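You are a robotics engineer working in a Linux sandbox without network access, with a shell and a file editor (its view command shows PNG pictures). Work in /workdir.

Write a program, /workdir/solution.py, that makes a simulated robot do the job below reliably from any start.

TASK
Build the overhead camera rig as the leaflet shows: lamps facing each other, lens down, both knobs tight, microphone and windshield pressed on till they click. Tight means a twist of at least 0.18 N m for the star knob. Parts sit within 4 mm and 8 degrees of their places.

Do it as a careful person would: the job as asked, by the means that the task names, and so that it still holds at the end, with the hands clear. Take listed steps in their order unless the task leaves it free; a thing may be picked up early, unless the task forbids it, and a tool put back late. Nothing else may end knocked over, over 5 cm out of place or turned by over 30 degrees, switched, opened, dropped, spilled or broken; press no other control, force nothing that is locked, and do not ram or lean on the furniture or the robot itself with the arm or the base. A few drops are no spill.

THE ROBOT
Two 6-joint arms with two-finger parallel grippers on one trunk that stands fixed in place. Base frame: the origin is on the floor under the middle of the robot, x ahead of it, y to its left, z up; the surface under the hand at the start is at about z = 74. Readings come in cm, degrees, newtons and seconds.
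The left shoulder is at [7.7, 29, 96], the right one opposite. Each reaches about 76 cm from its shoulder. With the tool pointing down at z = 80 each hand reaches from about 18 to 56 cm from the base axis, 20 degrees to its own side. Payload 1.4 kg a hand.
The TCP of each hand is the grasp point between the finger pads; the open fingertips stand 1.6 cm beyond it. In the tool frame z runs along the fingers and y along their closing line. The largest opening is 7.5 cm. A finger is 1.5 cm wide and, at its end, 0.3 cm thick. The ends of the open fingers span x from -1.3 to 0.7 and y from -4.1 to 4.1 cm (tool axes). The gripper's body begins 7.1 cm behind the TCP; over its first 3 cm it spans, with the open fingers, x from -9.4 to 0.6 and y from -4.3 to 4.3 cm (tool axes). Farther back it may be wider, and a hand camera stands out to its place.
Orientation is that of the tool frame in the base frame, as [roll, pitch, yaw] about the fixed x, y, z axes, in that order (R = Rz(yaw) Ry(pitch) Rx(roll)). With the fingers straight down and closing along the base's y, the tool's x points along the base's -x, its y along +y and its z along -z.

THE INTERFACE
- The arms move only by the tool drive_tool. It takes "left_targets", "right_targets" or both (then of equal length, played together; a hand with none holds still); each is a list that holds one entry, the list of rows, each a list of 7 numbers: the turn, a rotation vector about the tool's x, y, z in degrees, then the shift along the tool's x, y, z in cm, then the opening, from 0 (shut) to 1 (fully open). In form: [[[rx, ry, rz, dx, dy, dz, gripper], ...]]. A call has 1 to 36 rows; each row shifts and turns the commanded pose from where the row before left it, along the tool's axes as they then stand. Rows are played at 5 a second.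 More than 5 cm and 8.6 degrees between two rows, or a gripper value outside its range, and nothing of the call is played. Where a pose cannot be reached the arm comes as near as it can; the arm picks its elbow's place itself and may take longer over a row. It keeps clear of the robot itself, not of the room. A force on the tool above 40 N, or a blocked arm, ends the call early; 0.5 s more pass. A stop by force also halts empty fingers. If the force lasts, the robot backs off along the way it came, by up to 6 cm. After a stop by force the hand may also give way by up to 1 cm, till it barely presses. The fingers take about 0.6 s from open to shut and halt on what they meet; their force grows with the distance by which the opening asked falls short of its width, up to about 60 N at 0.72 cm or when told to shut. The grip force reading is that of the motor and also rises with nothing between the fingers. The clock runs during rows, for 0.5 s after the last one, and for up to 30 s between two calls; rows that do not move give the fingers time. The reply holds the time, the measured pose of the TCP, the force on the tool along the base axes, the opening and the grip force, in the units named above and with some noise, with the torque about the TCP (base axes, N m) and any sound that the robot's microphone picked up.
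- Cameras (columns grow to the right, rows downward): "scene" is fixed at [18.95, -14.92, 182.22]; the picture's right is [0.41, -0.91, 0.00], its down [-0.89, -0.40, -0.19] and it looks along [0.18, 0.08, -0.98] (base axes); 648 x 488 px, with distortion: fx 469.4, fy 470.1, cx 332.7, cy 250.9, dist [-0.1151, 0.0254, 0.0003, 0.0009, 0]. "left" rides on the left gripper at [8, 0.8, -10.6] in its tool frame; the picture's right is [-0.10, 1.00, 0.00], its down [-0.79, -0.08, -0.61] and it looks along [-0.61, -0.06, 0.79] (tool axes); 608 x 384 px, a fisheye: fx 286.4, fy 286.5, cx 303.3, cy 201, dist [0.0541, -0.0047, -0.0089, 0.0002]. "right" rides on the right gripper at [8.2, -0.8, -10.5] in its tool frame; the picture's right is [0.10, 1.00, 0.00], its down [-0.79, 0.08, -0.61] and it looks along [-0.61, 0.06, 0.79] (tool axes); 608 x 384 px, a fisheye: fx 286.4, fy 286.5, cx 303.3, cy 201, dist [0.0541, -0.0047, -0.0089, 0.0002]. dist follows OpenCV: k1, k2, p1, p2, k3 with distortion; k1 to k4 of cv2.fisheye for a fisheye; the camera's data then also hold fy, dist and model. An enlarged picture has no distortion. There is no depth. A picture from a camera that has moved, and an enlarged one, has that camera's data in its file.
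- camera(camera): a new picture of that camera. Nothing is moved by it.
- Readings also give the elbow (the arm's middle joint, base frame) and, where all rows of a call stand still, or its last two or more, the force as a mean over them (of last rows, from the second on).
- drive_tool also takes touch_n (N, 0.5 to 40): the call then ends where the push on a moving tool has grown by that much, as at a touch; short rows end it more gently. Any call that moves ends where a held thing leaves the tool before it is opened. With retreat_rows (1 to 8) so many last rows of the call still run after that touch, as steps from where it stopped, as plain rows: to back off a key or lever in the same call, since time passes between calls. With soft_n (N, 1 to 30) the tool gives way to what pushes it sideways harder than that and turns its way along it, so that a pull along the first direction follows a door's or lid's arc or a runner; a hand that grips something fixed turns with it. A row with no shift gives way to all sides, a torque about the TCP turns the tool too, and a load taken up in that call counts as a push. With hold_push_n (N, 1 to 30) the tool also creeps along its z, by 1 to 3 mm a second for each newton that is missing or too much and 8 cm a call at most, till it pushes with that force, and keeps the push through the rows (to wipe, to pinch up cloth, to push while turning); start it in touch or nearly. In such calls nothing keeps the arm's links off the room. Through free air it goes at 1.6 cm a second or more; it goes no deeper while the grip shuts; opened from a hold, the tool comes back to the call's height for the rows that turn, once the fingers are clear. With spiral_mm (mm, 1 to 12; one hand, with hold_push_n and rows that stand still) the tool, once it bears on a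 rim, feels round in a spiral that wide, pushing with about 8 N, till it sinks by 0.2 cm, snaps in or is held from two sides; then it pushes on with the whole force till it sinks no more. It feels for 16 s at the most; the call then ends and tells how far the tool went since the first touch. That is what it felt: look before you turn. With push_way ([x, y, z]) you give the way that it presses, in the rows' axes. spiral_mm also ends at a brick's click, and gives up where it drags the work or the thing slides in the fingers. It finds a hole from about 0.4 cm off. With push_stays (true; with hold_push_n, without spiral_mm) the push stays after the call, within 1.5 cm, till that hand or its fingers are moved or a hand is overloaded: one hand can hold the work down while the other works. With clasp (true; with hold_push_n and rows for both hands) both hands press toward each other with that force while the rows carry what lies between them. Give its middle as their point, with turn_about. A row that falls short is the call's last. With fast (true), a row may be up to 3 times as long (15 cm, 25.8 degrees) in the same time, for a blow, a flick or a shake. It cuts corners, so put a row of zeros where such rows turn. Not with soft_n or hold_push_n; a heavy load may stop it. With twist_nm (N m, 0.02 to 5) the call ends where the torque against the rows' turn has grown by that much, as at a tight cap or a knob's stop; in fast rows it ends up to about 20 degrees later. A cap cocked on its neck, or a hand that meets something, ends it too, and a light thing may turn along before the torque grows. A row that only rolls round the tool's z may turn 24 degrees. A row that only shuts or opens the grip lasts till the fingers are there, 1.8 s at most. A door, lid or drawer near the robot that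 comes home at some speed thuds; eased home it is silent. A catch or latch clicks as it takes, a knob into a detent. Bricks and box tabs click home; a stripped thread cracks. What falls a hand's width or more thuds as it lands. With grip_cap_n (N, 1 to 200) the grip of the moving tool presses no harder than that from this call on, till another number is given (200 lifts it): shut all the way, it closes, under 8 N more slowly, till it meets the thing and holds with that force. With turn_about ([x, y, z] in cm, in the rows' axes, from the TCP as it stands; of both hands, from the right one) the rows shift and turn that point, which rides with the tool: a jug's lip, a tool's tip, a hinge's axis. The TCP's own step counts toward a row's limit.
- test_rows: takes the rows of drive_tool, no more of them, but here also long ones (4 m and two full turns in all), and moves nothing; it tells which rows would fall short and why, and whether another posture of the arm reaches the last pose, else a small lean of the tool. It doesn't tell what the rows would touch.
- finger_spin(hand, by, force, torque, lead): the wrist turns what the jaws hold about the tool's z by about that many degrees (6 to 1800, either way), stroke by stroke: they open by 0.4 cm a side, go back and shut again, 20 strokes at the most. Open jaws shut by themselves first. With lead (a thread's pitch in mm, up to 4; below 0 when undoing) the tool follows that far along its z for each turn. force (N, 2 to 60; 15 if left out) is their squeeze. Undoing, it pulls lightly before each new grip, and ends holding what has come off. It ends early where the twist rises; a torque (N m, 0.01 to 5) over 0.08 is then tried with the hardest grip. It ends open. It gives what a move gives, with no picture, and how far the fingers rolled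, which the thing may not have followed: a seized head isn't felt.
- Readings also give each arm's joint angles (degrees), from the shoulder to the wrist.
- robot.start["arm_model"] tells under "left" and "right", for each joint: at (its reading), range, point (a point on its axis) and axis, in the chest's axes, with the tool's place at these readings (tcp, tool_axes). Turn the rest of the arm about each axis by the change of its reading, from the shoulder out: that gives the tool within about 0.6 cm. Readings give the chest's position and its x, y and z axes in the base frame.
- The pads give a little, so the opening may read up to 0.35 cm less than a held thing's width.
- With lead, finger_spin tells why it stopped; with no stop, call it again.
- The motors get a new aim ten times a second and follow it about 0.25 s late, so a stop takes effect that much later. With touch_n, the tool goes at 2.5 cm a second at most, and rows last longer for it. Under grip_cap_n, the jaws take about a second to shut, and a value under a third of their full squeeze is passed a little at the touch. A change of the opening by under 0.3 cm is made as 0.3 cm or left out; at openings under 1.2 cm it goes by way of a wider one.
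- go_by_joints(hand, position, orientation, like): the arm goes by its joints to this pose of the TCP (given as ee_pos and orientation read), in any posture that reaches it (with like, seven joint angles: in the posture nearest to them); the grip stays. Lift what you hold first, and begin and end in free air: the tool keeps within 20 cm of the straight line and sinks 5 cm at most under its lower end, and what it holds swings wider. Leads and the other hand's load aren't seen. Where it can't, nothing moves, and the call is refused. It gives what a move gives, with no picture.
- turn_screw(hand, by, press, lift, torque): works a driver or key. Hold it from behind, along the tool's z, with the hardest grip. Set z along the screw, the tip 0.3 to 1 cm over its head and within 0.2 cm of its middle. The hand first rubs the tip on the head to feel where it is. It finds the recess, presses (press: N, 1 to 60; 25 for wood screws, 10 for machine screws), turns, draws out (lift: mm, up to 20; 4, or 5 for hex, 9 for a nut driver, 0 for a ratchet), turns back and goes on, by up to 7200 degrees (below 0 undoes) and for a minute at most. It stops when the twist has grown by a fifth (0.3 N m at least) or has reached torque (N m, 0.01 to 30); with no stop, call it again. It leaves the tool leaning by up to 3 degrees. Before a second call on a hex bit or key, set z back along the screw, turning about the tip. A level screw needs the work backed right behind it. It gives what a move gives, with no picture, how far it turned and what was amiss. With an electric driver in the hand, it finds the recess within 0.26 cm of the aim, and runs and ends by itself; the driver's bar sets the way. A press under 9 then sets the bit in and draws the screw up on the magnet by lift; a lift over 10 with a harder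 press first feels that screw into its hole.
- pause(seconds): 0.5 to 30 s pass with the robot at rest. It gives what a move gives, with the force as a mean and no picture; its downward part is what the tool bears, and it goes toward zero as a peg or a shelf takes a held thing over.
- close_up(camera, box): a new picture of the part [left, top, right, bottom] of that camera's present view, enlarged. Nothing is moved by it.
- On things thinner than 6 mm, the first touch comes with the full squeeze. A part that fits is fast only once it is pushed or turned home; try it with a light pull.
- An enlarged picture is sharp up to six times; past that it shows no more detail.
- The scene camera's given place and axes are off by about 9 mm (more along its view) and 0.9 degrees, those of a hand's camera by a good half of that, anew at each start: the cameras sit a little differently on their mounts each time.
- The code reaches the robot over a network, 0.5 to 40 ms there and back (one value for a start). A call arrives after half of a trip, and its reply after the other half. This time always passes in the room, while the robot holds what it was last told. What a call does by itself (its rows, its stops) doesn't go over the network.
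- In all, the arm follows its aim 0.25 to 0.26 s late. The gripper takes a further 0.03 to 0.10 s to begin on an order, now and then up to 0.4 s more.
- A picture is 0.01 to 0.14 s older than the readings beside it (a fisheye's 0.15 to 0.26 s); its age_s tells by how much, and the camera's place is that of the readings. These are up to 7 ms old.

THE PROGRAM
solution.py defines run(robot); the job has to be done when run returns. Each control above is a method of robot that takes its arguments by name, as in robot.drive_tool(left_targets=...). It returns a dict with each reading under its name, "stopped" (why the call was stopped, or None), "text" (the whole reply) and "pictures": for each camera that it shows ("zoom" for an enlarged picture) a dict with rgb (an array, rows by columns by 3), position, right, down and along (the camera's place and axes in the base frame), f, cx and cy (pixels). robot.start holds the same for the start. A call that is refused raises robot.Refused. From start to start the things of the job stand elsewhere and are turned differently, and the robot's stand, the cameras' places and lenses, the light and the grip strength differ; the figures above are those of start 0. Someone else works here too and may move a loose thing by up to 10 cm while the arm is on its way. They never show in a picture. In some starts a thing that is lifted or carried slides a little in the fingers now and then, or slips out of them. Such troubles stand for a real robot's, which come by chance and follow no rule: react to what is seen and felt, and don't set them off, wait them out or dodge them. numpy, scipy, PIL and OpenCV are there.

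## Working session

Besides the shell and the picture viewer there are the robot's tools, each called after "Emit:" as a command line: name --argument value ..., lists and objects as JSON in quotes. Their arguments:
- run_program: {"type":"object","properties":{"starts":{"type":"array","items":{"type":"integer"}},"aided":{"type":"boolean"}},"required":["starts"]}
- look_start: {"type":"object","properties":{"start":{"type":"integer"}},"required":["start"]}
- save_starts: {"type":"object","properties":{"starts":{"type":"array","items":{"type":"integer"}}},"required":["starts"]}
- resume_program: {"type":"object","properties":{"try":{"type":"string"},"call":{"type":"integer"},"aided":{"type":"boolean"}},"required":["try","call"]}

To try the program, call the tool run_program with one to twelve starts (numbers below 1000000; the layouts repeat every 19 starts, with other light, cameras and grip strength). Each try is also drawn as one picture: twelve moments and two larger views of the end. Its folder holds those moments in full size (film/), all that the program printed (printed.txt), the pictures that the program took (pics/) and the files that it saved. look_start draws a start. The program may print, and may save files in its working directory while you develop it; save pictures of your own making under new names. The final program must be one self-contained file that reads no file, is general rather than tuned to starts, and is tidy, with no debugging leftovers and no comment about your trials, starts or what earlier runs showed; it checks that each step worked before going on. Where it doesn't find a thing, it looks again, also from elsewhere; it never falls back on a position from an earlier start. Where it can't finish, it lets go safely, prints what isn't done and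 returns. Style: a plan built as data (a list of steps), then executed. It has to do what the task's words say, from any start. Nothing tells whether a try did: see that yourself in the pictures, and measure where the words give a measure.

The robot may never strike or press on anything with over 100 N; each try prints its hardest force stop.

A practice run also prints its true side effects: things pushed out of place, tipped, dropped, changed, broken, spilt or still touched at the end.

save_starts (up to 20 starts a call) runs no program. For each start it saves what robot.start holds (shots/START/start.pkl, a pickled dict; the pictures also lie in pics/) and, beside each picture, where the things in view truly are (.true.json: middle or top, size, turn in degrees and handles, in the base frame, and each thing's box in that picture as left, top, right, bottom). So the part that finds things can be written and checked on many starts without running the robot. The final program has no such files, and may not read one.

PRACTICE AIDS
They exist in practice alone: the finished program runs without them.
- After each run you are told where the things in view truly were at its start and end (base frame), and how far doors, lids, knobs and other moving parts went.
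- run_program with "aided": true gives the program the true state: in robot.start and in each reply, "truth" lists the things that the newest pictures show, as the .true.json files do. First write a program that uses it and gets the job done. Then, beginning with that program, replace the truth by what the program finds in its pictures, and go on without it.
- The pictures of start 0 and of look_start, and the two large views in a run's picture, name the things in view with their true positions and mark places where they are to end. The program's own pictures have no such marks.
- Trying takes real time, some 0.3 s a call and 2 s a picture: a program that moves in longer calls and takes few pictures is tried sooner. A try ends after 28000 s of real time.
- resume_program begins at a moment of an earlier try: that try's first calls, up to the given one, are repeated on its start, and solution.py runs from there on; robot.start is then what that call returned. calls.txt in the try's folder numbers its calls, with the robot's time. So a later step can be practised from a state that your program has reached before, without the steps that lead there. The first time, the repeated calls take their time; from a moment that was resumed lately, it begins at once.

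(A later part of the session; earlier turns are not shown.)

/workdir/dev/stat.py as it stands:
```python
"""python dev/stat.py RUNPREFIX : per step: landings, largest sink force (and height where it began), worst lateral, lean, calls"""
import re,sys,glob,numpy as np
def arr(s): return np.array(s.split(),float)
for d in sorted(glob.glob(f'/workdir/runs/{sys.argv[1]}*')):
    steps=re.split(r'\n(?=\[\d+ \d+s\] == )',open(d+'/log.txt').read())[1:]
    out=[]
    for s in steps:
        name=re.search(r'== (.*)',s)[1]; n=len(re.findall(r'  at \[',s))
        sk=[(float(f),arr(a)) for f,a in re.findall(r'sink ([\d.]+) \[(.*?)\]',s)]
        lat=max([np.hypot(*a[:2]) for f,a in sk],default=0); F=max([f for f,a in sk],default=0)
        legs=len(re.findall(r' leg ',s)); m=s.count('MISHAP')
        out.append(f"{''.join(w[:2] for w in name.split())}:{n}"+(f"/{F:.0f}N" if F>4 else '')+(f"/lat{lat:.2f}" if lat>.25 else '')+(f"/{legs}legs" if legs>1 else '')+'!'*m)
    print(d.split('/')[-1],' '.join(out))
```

Emit:
run_program --starts '[143,149,146,152,151,157,153,156,158,159,163,167]'

```text
start 143: the program ran to its end; ended at 1554 s after 1102 calls; force stops 0; side effects: none; picture: runs/031_start143/film.png
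truly, at the start (base frame, cm): square post middle [52.2, 23.6, 83.0], turned -102.0 degrees; video lamp middle [34.8, 33.6, 78.0], turned -102.0 degrees; orange filter middle [53.3, -40.6, 77.5], turned -84.0 degrees; square post middle [50.9, 17.1, 83.0], turned -102.0 degrees; video lamp middle [41.1, -38.0, 78.0], turned -169.0 degrees; blue filter middle [52.6, -34.0, 77.5], turned -84.0 degrees; cross bar middle [29.1, -20.9, 74.5], turned -90.0 degrees; camera cradle middle [41.4, -47.9, 75.2], turned -163.0 degrees; little camera middle [29.9, 21.6, 75.9], turned 156.0 degrees; star knob middle [31.9, 2.4, 75.0], turned 177.0 degrees; star knob middle [38.4, 13.4, 75.0], turned -111.0 degrees; microphone middle [62.0, -42.4, 75.1], turned 160.0 degrees; windshield middle [34.3, -39.8, 75.5], turned 173.0 degrees; rig base middle [46.5, -11.0, 76.7], turned -90.0 degrees; filter block middle [53.1, -37.3, 75.1], turned -84.0 degrees; post block middle [51.6, 20.3, 75.4], turned -102.0 degrees
truly, at the end (base frame, cm): square post middle [48.3, 2.0, 84.0], turned -91.0 degrees; video lamp middle [40.9, 1.0, 79.6], turned 0.0 degrees; orange filter middle [40.9, 0.2, 82.6], turned 0.0 degrees; square post middle [48.3, -24.0, 84.0], turned -91.0 degrees; video lamp middle [40.9, -23.0, 79.6], turned 180.0 degrees; blue filter middle [40.9, -22.2, 82.6], turned 1.0 degrees; cross bar middle [48.3, -11.0, 91.1], turned 90.0 degrees; camera cradle middle [48.2, -10.9, 91.8], turned 90.0 degrees; little camera middle [48.3, -10.9, 92.9], turned 90.0 degrees; star knob middle [48.3, -24.0, 92.6], turned 57.0 degrees; star knob middle [48.3, 2.0, 92.6], turned -144.0 degrees; microphone middle [53.1, -18.0, 78.6], turned 118.0 degrees; windshield middle [53.1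, -18.0, 81.3], turned 100.0 degrees; white candle middle [53.0, 45.8, 78.7], turned -90.0 degrees; filter block middle [53.6, -37.3, 75.1], turned -84.0 degrees; red candle middle [53.0, 49.4, 78.7], turned -90.0 degrees
orange filter: the orange filter is no longer where it was
The rig is built.

start 149: the program ran to its end; ended at 1447 s after 1032 calls; force stops 0; side effects: none; picture: runs/031_start149/film.png
truly, at the start (base frame, cm): square post middle [59.2, 27.8, 83.0], turned -98.0 degrees; video lamp middle [50.0, 15.4, 78.0], turned -85.0 degrees; orange filter middle [54.9, -36.5, 77.5], turned -113.0 degrees; square post middle [58.4, 21.3, 83.0], turned -98.0 degrees; video lamp middle [51.7, -49.3, 78.0], turned -143.0 degrees; blue filter middle [57.5, -30.4, 77.5], turned -113.0 degrees; cross bar middle [30.7, -6.6, 74.5], turned 90.0 degrees; camera cradle middle [37.8, -30.4, 75.2], turned -28.0 degrees; little camera middle [51.0, 35.5, 75.9], turned 148.0 degrees; star knob middle [60.2, -8.2, 75.0], turned -133.0 degrees; star knob middle [41.9, 18.2, 75.0], turned 11.0 degrees; microphone middle [38.2, -42.4, 75.1], turned -152.0 degrees; windshield middle [39.3, -51.2, 75.5], turned -148.0 degrees; cork candle holder middle [35.0, 66.5, 75.4], turned -90.0 degrees; white candle middle [53.0, 50.8, 78.7], turned -90.0 degrees; red candle middle [53.0, 54.4, 78.7], turned -90.0 degrees
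truly, at the end (base frame, cm): square post middle [48.3, 7.0, 84.0], turned -91.0 degrees; video lamp middle [40.9, 6.0, 79.6], turned 0.0 degrees; orange filter middle [40.9, 5.2, 82.8], turned -179.0 degrees; square post middle [48.3, -19.0, 84.0], turned 179.0 degrees; video lamp middle [40.9, -18.0, 79.6], turned -180.0 degrees; blue filter middle [40.9, -17.2, 82.8], turned 180.0 degrees; cross bar middle [48.2, -6.0, 91.1], turned -90.0 degrees; camera cradle middle [48.2, -6.1, 91.8], turned -90.0 degrees; little camera middle [48.3, -6.1, 92.9], turned 90.0 degrees; star knob middle [48.3, -19.0, 92.6], turned -168.0 degrees; star knob middle [48.3, 7.0, 92.6], turned -34.0 degrees; microphone middle [53.1, -13.0, 78.6], turned -121.0 degrees; windshield middle [53.1, -13.0, 81.3], turned 110.0 degrees; white candle middle [53.0, 50.8, 78.7], turned -90.0 degrees; filter block middle [55.9, -33.4, 75.1], turned -113.0 degrees; red candle middle [53.0, 54.4, 78.7], turned -90.0 degrees
The rig is built.

start 146: the program ran to its end; ended at 1245 s after 872 calls; force stops 0; side effects: none; picture: runs/031_start146/film.png
truly, at the start (base frame, cm): square post middle [45.8, 25.0, 83.0], turned -63.0 degrees; video lamp middle [55.8, 40.0, 78.0], turned 96.0 degrees; orange filter middle [53.9, -33.6, 77.5], turned -84.0 degrees; square post middle [48.9, 19.1, 83.0], turned -63.0 degrees; video lamp middle [61.8, -30.5, 78.0], turned -163.0 degrees; blue filter middle [53.2, -27.0, 77.5], turned -84.0 degrees; cross bar middle [30.7, -11.1, 74.5], turned -88.0 degrees; camera cradle middle [37.7, -37.2, 75.2], turned 175.0 degrees; little camera middle [28.6, 14.5, 75.9], turned 116.0 degrees; star knob middle [63.8, -6.0, 75.0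], turned 13.0 degrees; star knob middle [60.3, 2.2, 75.0], turned -67.0 degrees; microphone middle [43.5, -30.2, 75.1], turned -144.0 degrees; windshield middle [41.0, -44.2, 75.5], turned 34.0 degrees; post block middle [47.4, 22.1, 75.4], turned -63.0 degrees; rig base middle [46.5, -6.0, 76.7], turned -90.0 degrees; filter block middle [53.7, -30.3, 75.1], turned -84.0 degrees
truly, at the end (base frame, cm): square post middle [48.3, 7.0, 84.0], turned -91.0 degrees; video lamp middle [40.9, 6.0, 79.6], turned 0.0 degrees; orange filter middle [40.9, 5.2, 82.7], turned 1.0 degrees; square post middle [48.3, -18.9, 84.0], turned -1.0 degrees; video lamp middle [40.9, -18.0, 79.6], turned -180.0 degrees; blue filter middle [40.9, -17.1, 82.6], turned -179.0 degrees; cross bar middle [48.3, -6.0, 91.1], turned 91.0 degrees; camera cradle middle [48.2, -6.0, 91.8], turned 90.0 degrees; little camera middle [48.3, -5.9, 92.9], turned 90.0 degrees; star knob middle [48.3, -18.9, 92.6], turned -14.0 degrees; star knob middle [48.3, 7.0, 92.6], turned -37.0 degrees; microphone middle [53.1, -13.0, 78.6], turned 130.0 degrees; windshield middle [53.1, -13.0, 81.3], turned -121.0 degrees; post block middle [47.1, 22.0, 75.4], turned -64.0 degrees; filter block middle [53.3, -30.3, 75.1], turned -84.0 degrees; white candle middle [53.0, 50.8, 78.7], turned -90.0 degrees
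The rig is built.

start 152: the program ran to its end; ended at 1428 s after 1029 calls; force stops 0; side effects: none; picture: runs/031_start152/film.png
truly, at the start (base frame, cm): square post middle [57.0, 11.4, 83.0], turned -84.0 degrees; video lamp middle [32.7, 11.2, 78.0], turned 32.0 degrees; orange filter middle [48.1, -40.7, 77.5], turned -82.0 degrees; square post middle [57.7, 4.8, 83.0], turned -84.0 degrees; video lamp middle [56.9, -16.0, 78.0], turned 56.0 degrees; blue filter middle [47.2, -34.2, 77.5], turned -82.0 degrees; cross bar middle [23.4, -6.0, 74.5], turned -83.0 degrees; camera cradle middle [25.1, -43.1, 75.2], turned 150.0 degrees; little camera middle [23.2, 28.0, 75.9], turned -18.0 degrees; star knob middle [41.3, 12.7, 75.0], turned 179.0 degrees; star knob middle [56.0, -3.4, 75.0], turned 31.0 degrees; microphone middle [55.0, -40.6, 75.1], turned -25.0 degrees; windshield middle [25.3, -28.1, 75.5], turned -116.0 degrees; rig base middle [41.5, -11.0, 76.7], turned -90.0 degrees; filter block middle [47.8, -37.4, 75.1], turned -82.0 degrees; post block middle [57.4, 8.1, 75.4], turned -84.0 degrees
truly, at the end (base frame, cm): square post middle [43.3, 2.0, 84.0], turned -92.0 degrees; video lamp middle [35.9, 1.0, 79.6], turned 0.0 degrees; orange filter middle [35.9, 0.2, 82.6], turned 0.0 degrees; square post middle [43.3, -24.0, 84.0], turned -1.0 degrees; video lamp middle [35.9, -23.0, 79.6], turned 180.0 degrees; blue filter middle [35.9, -22.2, 82.6], turned -1.0 degrees; cross bar middle [43.3, -11.1, 91.1], turned -90.0 degrees; camera cradle middle [43.2, -11.0, 91.8], turned 91.0 degrees; little camera middle [43.3, -11.1, 92.9], turned -89.0 degrees; star knob middle [43.3, 2.0, 92.6], turned -154.0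 degrees; star knob middle [43.3, -24.0, 92.6], turned -26.0 degrees; microphone middle [48.1, -18.0, 78.6], turned -93.0 degrees; windshield middle [48.1, -18.0, 81.3], turned 131.0 degrees; white candle middle [48.0, 45.8, 78.7], turned -90.0 degrees; filter block middle [47.4, -37.4, 75.1], turned -81.0 degrees; red candle middle [48.0, 49.4, 78.7], turned -90.0 degrees
microphone: the microphone is no longer where it was
cross bar: the fingers missed the cross bar
The rig is built.

start 151: the program ran to its end; ended at 833 s after 734 calls; force stops 0; side effects: none; picture: runs/031_start151/film.png
truly, at the start (base frame, cm): square post middle [54.6, 17.7, 83.0], turned -70.0 degrees; video lamp middle [36.3, 17.4, 78.0], turned -2.0 degrees; orange filter middle [54.4, -38.8, 77.5], turned -101.0 degrees; square post middle [56.8, 11.5, 83.0], turned -70.0 degrees; video lamp middle [71.3, -18.3, 78.0], turned -33.0 degrees; blue filter middle [55.7, -32.3, 77.5], turned -101.0 degrees; cross bar middle [42.3, -4.6, 74.5], turned -93.0 degrees; camera cradle middle [51.8, -47.7, 75.2], turned -84.0 degrees; little camera middle [53.0, 34.3, 75.9], turned -77.0 degrees; star knob middle [47.7, 24.9, 75.0], turned 85.0 degrees; star knob middle [47.3, 19.4, 75.0], turned -96.0 degrees; microphone middle [43.2, -34.6, 75.1], turned -78.0 degrees; windshield middle [70.5, -28.8, 75.5], turned -34.0 degrees; cork candle holder middle [45.0, 61.5, 75.4], turned -90.0 degrees; filter block middle [55.2, -35.6, 75.1], turned -101.0 degrees; cork candle holder middle [53.0, 61.5, 75.4], turned -90.0 degrees
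truly, at the end (base frame, cm): square post middle [58.3, 2.0, 84.0], turned -90.0 degrees; video lamp middle [50.9, 1.1, 79.6], turned 0.0 degrees; orange filter middle [50.9, 0.2, 82.8], turned -179.0 degrees; square post middle [58.3, -24.0, 84.0], turned -90.0 degrees; video lamp middle [50.9, -23.0, 79.6], turned 180.0 degrees; blue filter middle [50.9, -22.2, 82.7], turned -179.0 degrees; cross bar middle [45.2, -3.9, 74.5], turned -91.0 degrees; camera cradle middle [51.8, -47.7, 75.2], turned -84.0 degrees; little camera middle [53.0, 34.3, 75.9], turned -77.0 degrees; star knob middle [47.7, 24.9, 75.0], turned 85.0 degrees; star knob middle [47.3, 19.4, 75.0], turned -96.0 degrees; microphone middle [63.1, -18.0, 78.6], turned -71.0 degrees; windshield middle [63.1, -18.0, 81.3], turned -155.0 degrees; filter block middle [54.6, -35.4, 75.1], turned -100.0 degrees; post block middle [55.1, 14.4, 75.4], turned -72.0 degrees; white candle middle [63.0, 45.8, 78.7], turned -90.0 degrees
cross bar: the hand has met something
cross bar: the hand has met something
cross bar: the fingers missed the cross bar
cross bar: the fingers missed the cross bar
cross bar: the fingers missed the cross bar
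cross bar: the hand has met something
cross bar: the hand has met something
cross bar: the hand has met something
Not done: cross bar, right knob, left knob, cradle, camera

start 157: the program ran to its end; ended at 1373 s after 1039 calls; force stops 0; side effects: none; picture: runs/031_start157/film.png
truly, at the start (base frame, cm): square post middle [45.6, 36.6, 83.0], turned -72.0 degrees; video lamp middle [35.4, 37.8, 78.0], turned 88.0 degrees; orange filter middle [49.1, -26.4, 77.5], turned -119.0 degrees; square post middle [47.6, 30.3, 83.0], turned -72.0 degrees; video lamp middle [47.6, -34.5, 78.0], turned -146.0 degrees; blue filter middle [52.3, -20.6, 77.5], turned -119.0 degrees; cross bar middle [25.9, -7.6, 74.5], turned -86.0 degrees; camera cradle middle [27.3, -34.0, 75.2], turned 123.0 degrees; little camera middle [32.3, 27.7, 75.9], turned -85.0 degrees; star knob middle [32.7, 51.6, 75.0], turned -44.0 degrees; star knob middle [54.8, -7.2, 75.0], turned 73.0 degrees; microphone middle [60.7, -1.6, 75.1], turned -88.0 degrees; windshield middle [54.3, -13.2, 75.5], turned -10.0 degrees; filter block middle [50.8, -23.5, 75.1], turned -119.0 degrees; post block middle [46.6, 33.5, 75.4], turned -72.0 degrees; rig base middle [41.5, 4.0, 76.7], turned -90.0 degrees
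truly, at the end (base frame, cm): square post middle [43.3, 17.0, 84.0], turned -92.0 degrees; video lamp middle [35.9, 16.0, 79.6], turned 0.0 degrees; orange filter middle [35.9, 15.2, 82.6], turned 180.0 degrees; square post middle [43.3, -9.0, 84.0], turned 179.0 degrees; video lamp middle [35.9, -8.0, 79.6], turned 179.0 degrees; blue filter middle [35.9, -7.2, 82.6], turned 179.0 degrees; cross bar middle [43.4, 4.0, 91.1], turned -90.0 degrees; camera cradle middle [43.4, 4.0, 91.8], turned 90.0 degrees; little camera middle [43.4, 3.9, 92.9], turned -90.0 degrees; star knob middle [43.3, 17.0, 92.6], turned -35.0 degrees; star knob middle [43.3, -9.0, 92.6], turned 25.0 degrees; microphone middle [48.1, -3.0, 78.6], turned -121.0 degrees; windshield middle [48.1, -3.0, 81.3], turned -174.0 degrees; post block middle [45.9, 33.5, 75.4], turned -71.0 degrees; filter block middle [50.7, -23.6, 75.1], turned -120.0 degrees; white candle middle [48.0, 60.8, 78.7], turned -90.0 degrees
microphone: the fingers missed the microphone
The rig is built.

start 153: the program ran to its end; ended at 1463 s after 1046 calls; force stops 0; side effects: none; picture: runs/031_start153/film.png
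truly, at the start (base frame, cm): square post middle [46.8, 28.6, 83.0], turned -80.0 degrees; video lamp middle [30.0, 10.1, 78.0], turned 59.0 degrees; orange filter middle [52.2, -36.5, 77.5], turned -99.0 degrees; square post middle [48.0, 22.1, 83.0], turned -80.0 degrees; video lamp middle [35.8, -33.8, 78.0], turned 171.0 degrees; blue filter middle [53.3, -30.0, 77.5], turned -99.0 degrees; cross bar middle [28.8, -11.7, 74.5], turned 107.0 degrees; camera cradle middle [62.0, -26.1, 75.2], turned -170.0 degrees; little camera middle [60.5, 16.8, 75.9], turned 9.0 degrees; star knob middle [32.8, 25.3, 75.0], turned 110.0 degrees; star knob middle [35.7, 31.7, 75.0], turned -144.0 degrees; microphone middle [28.7, -34.7, 75.1], turned 74.0 degrees; windshield middle [42.6, -36.6, 75.5], turned -9.0 degrees; post block middle [47.4, 25.3, 75.4], turned -80.0 degrees; rig base middle [46.5, -6.0, 76.7], turned -90.0 degrees; filter block middle [52.9, -33.2, 75.1], turned -99.0 degrees
truly, at the end (base frame, cm): square post middle [48.3, 6.9, 84.0], turned -91.0 degrees; video lamp middle [40.9, 6.0, 79.6], turned 0.0 degrees; orange filter middle [40.9, 5.2, 82.6], turned 1.0 degrees; square post middle [48.3, -19.0, 84.0], turned -1.0 degrees; video lamp middle [40.9, -18.0, 79.6], turned 180.0 degrees; blue filter middle [40.9, -17.2, 82.6], turned 179.0 degrees; cross bar middle [48.3, -6.0, 91.1], turned -90.0 degrees; camera cradle middle [48.3, -6.1, 91.8], turned -89.0 degrees; little camera middle [48.3, -6.0, 92.9], turned -89.0 degrees; star knob middle [48.3, -19.0, 92.6], turned 23.0 degrees; star knob middle [48.3, 6.9, 92.6], turned -86.0 degrees; microphone middle [53.1, -13.0, 78.6], turned -128.0 degrees; windshield middle [53.1, -13.0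, 81.3], turned -137.0 degrees; post block middle [47.1, 25.0, 75.4], turned -79.0 degrees; filter block middle [52.6, -33.2, 75.1], turned -99.0 degrees; white candle middle [53.0, 50.8, 78.7], turned -90.0 degrees
microphone: the fingers missed the microphone
microphone: the fingers missed the microphone
The rig is built.

start 156: the program ran to its end; ended at 1252 s after 938 calls; force stops 0; side effects: none; picture: runs/031_start156/film.png
truly, at the start (base frame, cm): square post middle [41.7, 22.3, 83.0], turned -94.0 degrees; video lamp middle [56.6, 3.5, 78.0], turned 111.0 degrees; orange filter middle [38.7, -35.3, 77.5], turned -86.0 degrees; square post middle [41.2, 15.7, 83.0], turned -94.0 degrees; video lamp middle [23.4, -33.5, 78.0], turned 137.0 degrees; blue filter middle [38.3, -28.7, 77.5], turned -86.0 degrees; cross bar middle [27.2, 10.4, 74.5], turned 88.0 degrees; camera cradle middle [56.4, -35.0, 75.2], turned -20.0 degrees; little camera middle [53.1, 20.7, 75.9], turned -87.0 degrees; star knob middle [24.7, 35.8, 75.0], turned -148.0 degrees; star knob middle [54.8, 11.1, 75.0], turned 33.0 degrees; microphone middle [43.0, -46.2, 75.1], turned -18.0 degrees; windshield middle [38.7, -52.9, 75.5], turned 2.0 degrees; rig base middle [41.5, -6.0, 76.7], turned -90.0 degrees; post block middle [41.4, 19.0, 75.4], turned -94.0 degrees; filter block middle [38.6, -32.0, 75.1], turned -86.0 degrees
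truly, at the end (base frame, cm): square post middle [43.3, 7.0, 84.0], turned -91.0 degrees; video lamp middle [35.9, 6.0, 79.6], turned 0.0 degrees; orange filter middle [35.9, 5.2, 82.6], turned 1.0 degrees; square post middle [43.3, -19.0, 84.0], turned -91.0 degrees; video lamp middle [35.9, -18.0, 79.6], turned -180.0 degrees; blue filter middle [35.9, -17.2, 82.6], turned 0.0 degrees; cross bar middle [43.2, -6.1, 91.1], turned 90.0 degrees; camera cradle middle [43.3, -6.1, 91.8], turned 90.0 degrees; little camera middle [43.3, -6.1, 92.9], turned -90.0 degrees; star knob middle [43.3, 7.0, 92.6], turned 12.0 degrees; star knob middle [43.3, -19.0, 92.6], turned -3.0 degrees; microphone middle [48.1, -13.0, 78.6], turned -72.0 degrees; windshield middle [48.1, -13.0, 81.3], turned -116.0 degrees; filter block middle [38.4, -32.0, 75.1], turned -85.0 degrees; post block middle [41.3, 19.1, 75.4], turned -93.0 degrees; white candle middle [48.0, 50.8, 78.7], turned -90.0 degrees
left knob: the star knob is no longer where it was
The rig is built.

start 158: the program ran to its end; ended at 1462 s after 1029 calls; force stops 0; side effects: none; picture: runs/031_start158/film.png
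truly, at the start (base frame, cm): square post middle [54.9, 15.1, 83.0], turned -106.0 degrees; video lamp middle [33.7, 6.9, 78.0], turned 51.0 degrees; orange filter middle [53.2, -44.1, 77.5], turned -98.0 degrees; square post middle [53.2, 8.8, 83.0], turned -106.0 degrees; video lamp middle [34.1, -37.3, 78.0], turned -128.0 degrees; blue filter middle [54.2, -37.6, 77.5], turned -98.0 degrees; cross bar middle [32.7, -16.8, 74.5], turned -86.0 degrees; camera cradle middle [34.3, -49.3, 75.2], turned 127.0 degrees; little camera middle [41.3, 28.1, 75.9], turned -75.0 degrees; star knob middle [31.0, 14.5, 75.0], turned 35.0 degrees; star knob middle [40.5, 5.5, 75.0], turned -168.0 degrees; microphone middle [52.5, -55.0, 75.1], turned 34.0 degrees; windshield middle [43.0, -36.6, 75.5], turned -96.0 degrees; rig base middle [46.5, -16.0, 76.7], turned -90.0 degrees; cork candle holder middle [35.0, 56.5, 75.4], turned -90.0 degrees; cork candle holder middle [43.0, 56.5, 75.4], turned -90.0 degrees
truly, at the end (base frame, cm): square post middle [48.3, -3.0, 84.0], turned 178.0 degrees; video lamp middle [40.9, -4.0, 79.6], turned 0.0 degrees; orange filter middle [40.9, -4.8, 82.6], turned 0.0 degrees; square post middle [48.3, -29.0, 84.0], turned 178.0 degrees; video lamp middle [40.9, -28.0, 79.6], turned 180.0 degrees; blue filter middle [40.9, -27.2, 82.8], turned 180.0 degrees; cross bar middle [48.2, -15.9, 91.1], turned 90.0 degrees; camera cradle middle [48.3, -15.9, 91.8], turned 90.0 degrees; little camera middle [48.4, -15.8, 92.9], turned -90.0 degrees; star knob middle [48.3, -3.0, 92.6], turned -21.0 degrees; star knob middle [48.3, -29.0, 92.6], turned 136.0 degrees; microphone middle [53.1, -23.0, 78.6], turned 129.0 degrees; windshield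 middle [53.1, -23.0, 81.3], turned -112.0 degrees; white candle middle [53.0, 40.8, 78.7], turned -90.0 degrees; red candle middle [53.0, 44.4, 78.7], turned -90.0 degrees; red candle middle [53.0, 48.0, 78.7], turned -90.0 degrees
windshield: the windshield is no longer where it was
left post: the post does not go home
The rig is built.

start 159: the program ran to its end; ended at 1305 s after 936 calls; force stops 0; side effects: none; picture: runs/031_start159/film.png
truly, at the start (base frame, cm): square post middle [51.3, 17.9, 83.0], turned -99.0 degrees; video lamp middle [39.0, 20.7, 78.0], turned -152.0 degrees; orange filter middle [50.0, -38.9, 77.5], turned -90.0 degrees; square post middle [50.3, 11.4, 83.0], turned -99.0 degrees; video lamp middle [59.1, -14.4, 78.0], turned -99.0 degrees; blue filter middle [49.9, -32.3, 77.5], turned -90.0 degrees; cross bar middle [25.5, -9.8, 74.5], turned -100.0 degrees; camera cradle middle [25.1, -34.8, 75.2], turned 122.0 degrees; little camera middle [27.7, 29.0, 75.9], turned -168.0 degrees; star knob middle [50.2, 26.4, 75.0], turned -58.0 degrees; star knob middle [59.8, 3.6, 75.0], turned -135.0 degrees; microphone middle [33.9, -34.0, 75.1], turned -167.0 degrees; windshield middle [35.7, -43.3, 75.5], turned 105.0 degrees; rig base middle [41.5, -11.0, 76.7], turned -90.0 degrees; filter block middle [50.1, -35.6, 75.1], turned -90.0 degrees; post block middle [50.8, 14.6, 75.4], turned -99.0 degrees
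truly, at the end (base frame, cm): square post middle [43.3, 2.0, 84.0], turned -92.0 degrees; video lamp middle [35.9, 1.0, 79.6], turned 0.0 degrees; orange filter middle [35.9, 0.2, 82.6], turned 0.0 degrees; square post middle [43.3, -24.0, 84.0], turned -91.0 degrees; video lamp middle [35.9, -23.0, 79.6], turned 180.0 degrees; blue filter middle [35.9, -22.2, 82.9], turned 0.0 degrees; cross bar middle [43.2, -10.9, 91.1], turned 90.0 degrees; camera cradle middle [43.3, -10.9, 91.8], turned 90.0 degrees; little camera middle [43.3, -10.9, 92.9], turned 91.0 degrees; star knob middle [43.3, 2.0, 92.6], turned -37.0 degrees; star knob middle [43.3, -24.0, 92.6], turned 111.0 degrees; microphone middle [48.1, -18.0, 78.6], turned 133.0 degrees; windshield middle [48.1, -18.0, 81.3], turned 120.0 degrees; white candle middle [48.0, 45.8, 78.7], turned -90.0 degrees; red candle middle [48.0, 49.4, 78.7], turned -90.0 degrees; filter block middle [50.3, -35.6, 75.1], turned -88.0 degrees
The rig is built.

start 163: the program ran to its end; ended at 975 s after 854 calls; force stops 0; side effects: wc block tipped; wc candle1 tipped; wc candle2 tipped; wc candle3 tipped; wc candle4 tipped; wc candle5 tipped; picture: runs/031_start163/film.png
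truly, at the start (base frame, cm): square post middle [64.3, 27.3, 83.0], turned -106.0 degrees; video lamp middle [40.1, 20.2, 78.0], turned -154.0 degrees; orange filter middle [53.7, -41.0, 77.5], turned -102.0 degrees; square post middle [62.5, 21.0, 83.0], turned -106.0 degrees; video lamp middle [37.3, -20.6, 78.0], turned -36.0 degrees; blue filter middle [55.1, -34.5, 77.5], turned -102.0 degrees; cross bar middle [33.7, -0.2, 74.5], turned -92.0 degrees; camera cradle middle [45.8, -37.7, 75.2], turned -91.0 degrees; little camera middle [34.9, 36.9, 75.9], turned 61.0 degrees; star knob middle [31.5, 22.5, 75.0], turned 133.0 degrees; star knob middle [66.0, 8.0, 75.0], turned 143.0 degrees; microphone middle [63.5, -28.0, 75.1], turned -155.0 degrees; windshield middle [44.1, -28.5, 75.5], turned 125.0 degrees; rig base middle [51.5, -6.0, 76.7], turned -90.0 degrees; post block middle [63.4, 24.2, 75.4], turned -106.0 degrees; filter block middle [54.6, -37.8, 75.1], turned -102.0 degrees
truly, at the end (base frame, cm): square post middle [64.3, 27.3, 83.0], turned -106.0 degrees; video lamp middle [46.2, 0.4, 77.2], turned 3.0 degrees; orange filter middle [46.4, -2.9, 76.1], turned 2.0 degrees; square post middle [62.5, 21.0, 83.0], turned -106.0 degrees; video lamp middle [45.9, -18.0, 79.6], turned -179.0 degrees; blue filter middle [45.9, -17.1, 82.7], turned -178.0 degrees; cross bar middle [33.7, -0.2, 74.5], turned -92.0 degrees; camera cradle middle [45.8, -37.7, 75.2], turned -91.0 degrees; little camera middle [34.9, 36.9, 75.9], turned 61.0 degrees; star knob middle [31.5, 22.5, 75.0], turned 133.0 degrees; star knob middle [66.0, 8.0, 75.0], turned 143.0 degrees; microphone middle [58.1, -13.0, 78.6], turned 122.0 degrees; windshield middle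 [58.1, -13.0, 81.3], turned 147.0 degrees; filter block middle [53.4, -37.5, 75.1], turned -99.0 degrees; white candle middle [60.4, 47.7, 75.4], turned -132.0 degrees
blue filter: the blue filter does not sit right
orange filter: the orange filter does not sit right
orange filter: the orange filter is no longer where it was
orange filter: the orange filter is not found
orange filter: the orange filter is not found
orange filter: the orange filter is not found
orange filter: the orange filter is not found
orange filter: the orange filter is not found
orange filter: the orange filter is not found
Not done: orange filter, right post, left post, cross bar, right knob, left knob, cradle, camera

start 167: the program ran to its end; ended at 1684 s after 1257 calls; force stops 0; side effects: none; picture: runs/031_start167/film.png
truly, at the start (base frame, cm): square post middle [42.3, 26.4, 83.0], turned -89.0 degrees; video lamp middle [54.0, 7.8, 78.0], turned 85.0 degrees; orange filter middle [54.8, -19.3, 77.5], turned -104.0 degrees; square post middle [42.4, 19.8, 83.0], turned -89.0 degrees; video lamp middle [30.8, -29.8, 78.0], turned -98.0 degrees; blue filter middle [56.5, -12.9, 77.5], turned -104.0 degrees; cross bar middle [26.0, -3.1, 74.5], turned -87.0 degrees; camera cradle middle [33.0, -41.0, 75.2], turned -51.0 degrees; little camera middle [23.3, 18.4, 75.9], turned -147.0 degrees; star knob middle [26.5, 35.0, 75.0], turned -115.0 degrees; star knob middle [51.4, 24.8, 75.0], turned -148.0 degrees; microphone middle [21.7, -29.3, 75.1], turned -121.0 degrees; windshield middle [51.1, -30.2, 75.5], turned 166.0 degrees; post block middle [42.4, 23.1, 75.4], turned -89.0 degrees; rig base middle [41.5, -1.0, 76.7], turned -90.0 degrees;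 white candle middle [48.0, 55.8, 78.7], turned -90.0 degrees
truly, at the end (base frame, cm): square post middle [43.3, 12.0, 84.0], turned -91.0 degrees; video lamp middle [35.9, 11.0, 79.6], turned 0.0 degrees; orange filter middle [35.9, 10.2, 82.6], turned -179.0 degrees; square post middle [43.3, -14.0, 84.0], turned -91.0 degrees; video lamp middle [35.9, -13.0, 79.6], turned 180.0 degrees; blue filter middle [35.9, -12.2, 82.6], turned 180.0 degrees; cross bar middle [43.4, -0.9, 91.1], turned -90.0 degrees; camera cradle middle [43.4, -0.9, 91.8], turned 91.0 degrees; little camera middle [43.5, -0.8, 92.9], turned 90.0 degrees; star knob middle [43.3, 12.0, 92.6], turned -151.0 degrees; star knob middle [43.3, -14.0, 92.6], turned -113.0 degrees; microphone middle [48.1, -8.0, 78.6], turned -144.0 degrees; windshield middle [48.1, -8.0, 81.3], turned 136.0 degrees; post block middle [42.1, 22.8, 75.4], turned -89.0 degrees; white candle middle [48.0, 55.8, 78.7], turned -90.0 degrees; red candle middle [48.0, 59.4, 78.7], turned -90.0 degrees
The rig is built.
```

```bash
cd /workdir && ls dev dev/src runs | head -100 && wc -l dev/src/* && python dev/stat.py 031
```

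```text
dev:
all0.py
base0.py
bed.py
build.py
drops.py
dry.py
ed.py
exp1.py
exp2.py
firsts.py
lg
lib.py
lint.py
mont.py
replay.py
resume.txt
shapefit.py
shapes0.py
sn.py
src
st
stat.py
stock.py
vis0.py

dev/src:
a_geom.py
b_parts.py
c_arm.py
d_lens.py
e_find.py
f_plan.py
g_robot.py
h_eyes.py
i_hands.py
j_plan.py
y_exp.py
z_debug.py

runs:
020_start43
021_start43
022_start43
023_start43
024_start43
025_start101
025_start103
025_start104
025_start105
025_start95
025_start96
025_start97
025_start99
026_start11
026_start13
026_start15
026_start18
027_start12
027_start14
027_start16
027_start17
027_start52
027_start54
027_start55
027_start56
028_start11
028_start13
028_start15
028_start18
028_start21
028_start24
029_start114
029_start115
029_start117
029_start118
029_start120
029_start121
029_start122
029_start123
029_start124
029_start126
029_start128
029_start131
030_start116
030_start117
030_start122
030_start123
030_start124
030_start127
030_start128
030_start130
030_start132
030_start133
030_start138
030_start150
031_start143
031_start146
031_start149
031_start151
   252 dev/src/a_geom.py
   185 dev/src/b_parts.py
   242 dev/src/c_arm.py
   252 dev/src/d_lens.py
   169 dev/src/e_find.py
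   341 dev/src/f_plan.py
   149 dev/src/g_robot.py
   242 dev/src/h_eyes.py
   333 dev/src/i_hands.py
   212 dev/src/j_plan.py
    10 dev/src/y_exp.py
    97 dev/src/z_debug.py
  2484 total
031_start143 mi:1/11N/2legs wi:1/18N/lat0.56/2legs rila:1 lela:1 blfi:3/7N orfi:3/7N! ripo:3 lepo:1 crba:2 rikn:2 lekn:1 cr:1 ca:1
031_start146 mi:1/11N wi:1/18N/lat0.35 rila:3/12N lela:1 blfi:1 orfi:1/17N ripo:1 lepo:1 crba:1 rikn:1 lekn:1 cr:1 ca:1/5N
031_start149 mi:1/18N wi:1/18N/lat0.29/2legs rila:1/12N lela:1 blfi:1/17N/lat0.36 orfi:9/17N/lat0.26 ripo:1/10N/lat0.27 lepo:1 crba:1 rikn:1 lekn:3 cr:1/5N ca:1
031_start151 mi:1/18N/lat0.29/2legs wi:1/18N/2legs rila:1/2legs lela:1 blfi:4/11N orfi:1/17N/lat0.26 ripo:1 lepo:1 crba:0/8legs!!!!!!!!
031_start152 mi:1/18N/2legs! wi:1/18N/2legs rila:1 lela:1 blfi:3/7N orfi:1 ripo:1 lepo:2/13N/lat0.29 crba:3/2legs! rikn:1 lekn:3 cr:1 ca:1/5N/2legs
031_start153 mi:1/18N/lat0.37/3legs!! wi:1/18N/2legs rila:2 lela:1 blfi:1 orfi:1/17N/lat0.26 ripo:1/10N/lat0.30 lepo:2 crba:1 rikn:1 lekn:3 cr:1/5N ca:1
031_start156 mi:1/18N/lat0.65/2legs wi:1/18N/lat0.36 rila:1 lela:1 blfi:1 orfi:1/17N ripo:2 lepo:1 crba:1 rikn:1 lekn:2/3legs! cr:1 ca:1
031_start157 mi:1/18N/3legs! wi:1/11N/2legs rila:2 lela:2 blfi:2/7N orfi:1/7N/lat0.42 ripo:1 lepo:1 crba:11 rikn:1 lekn:3 cr:1/5N/2legs ca:1
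031_start158 mi:1/18N/lat0.43/2legs wi:3/18N/2legs! rila:1 lela:1/12N/lat0.36 blfi:1/17N/lat0.30 orfi:1 ripo:1 lepo:3/10N! crba:4 rikn:1 lekn:1 cr:1 ca:1/2legs
031_start159 mi:1/18N/lat0.34/2legs wi:1/11N rila:1/12N lela:1/2legs blfi:1/17N orfi:1 ripo:1 lepo:2 crba:1 rikn:1 lekn:2 cr:1 ca:1
031_start163 mi:1/18N/2legs wi:1/11N/2legs rila:1 lela:1 blfi:1/22N/lat0.32/2legs! orfi:2/22N/lat0.35/2legs!!!!!!!!
031_start167 mi:3/18N/2legs wi:1/11N rila:3 lela:1 blfi:1 orfi:3 ripo:2/10N/lat0.34 lepo:1 crba:5 rikn:1 lekn:2 cr:1/5N ca:1/5N/lat0.28
```

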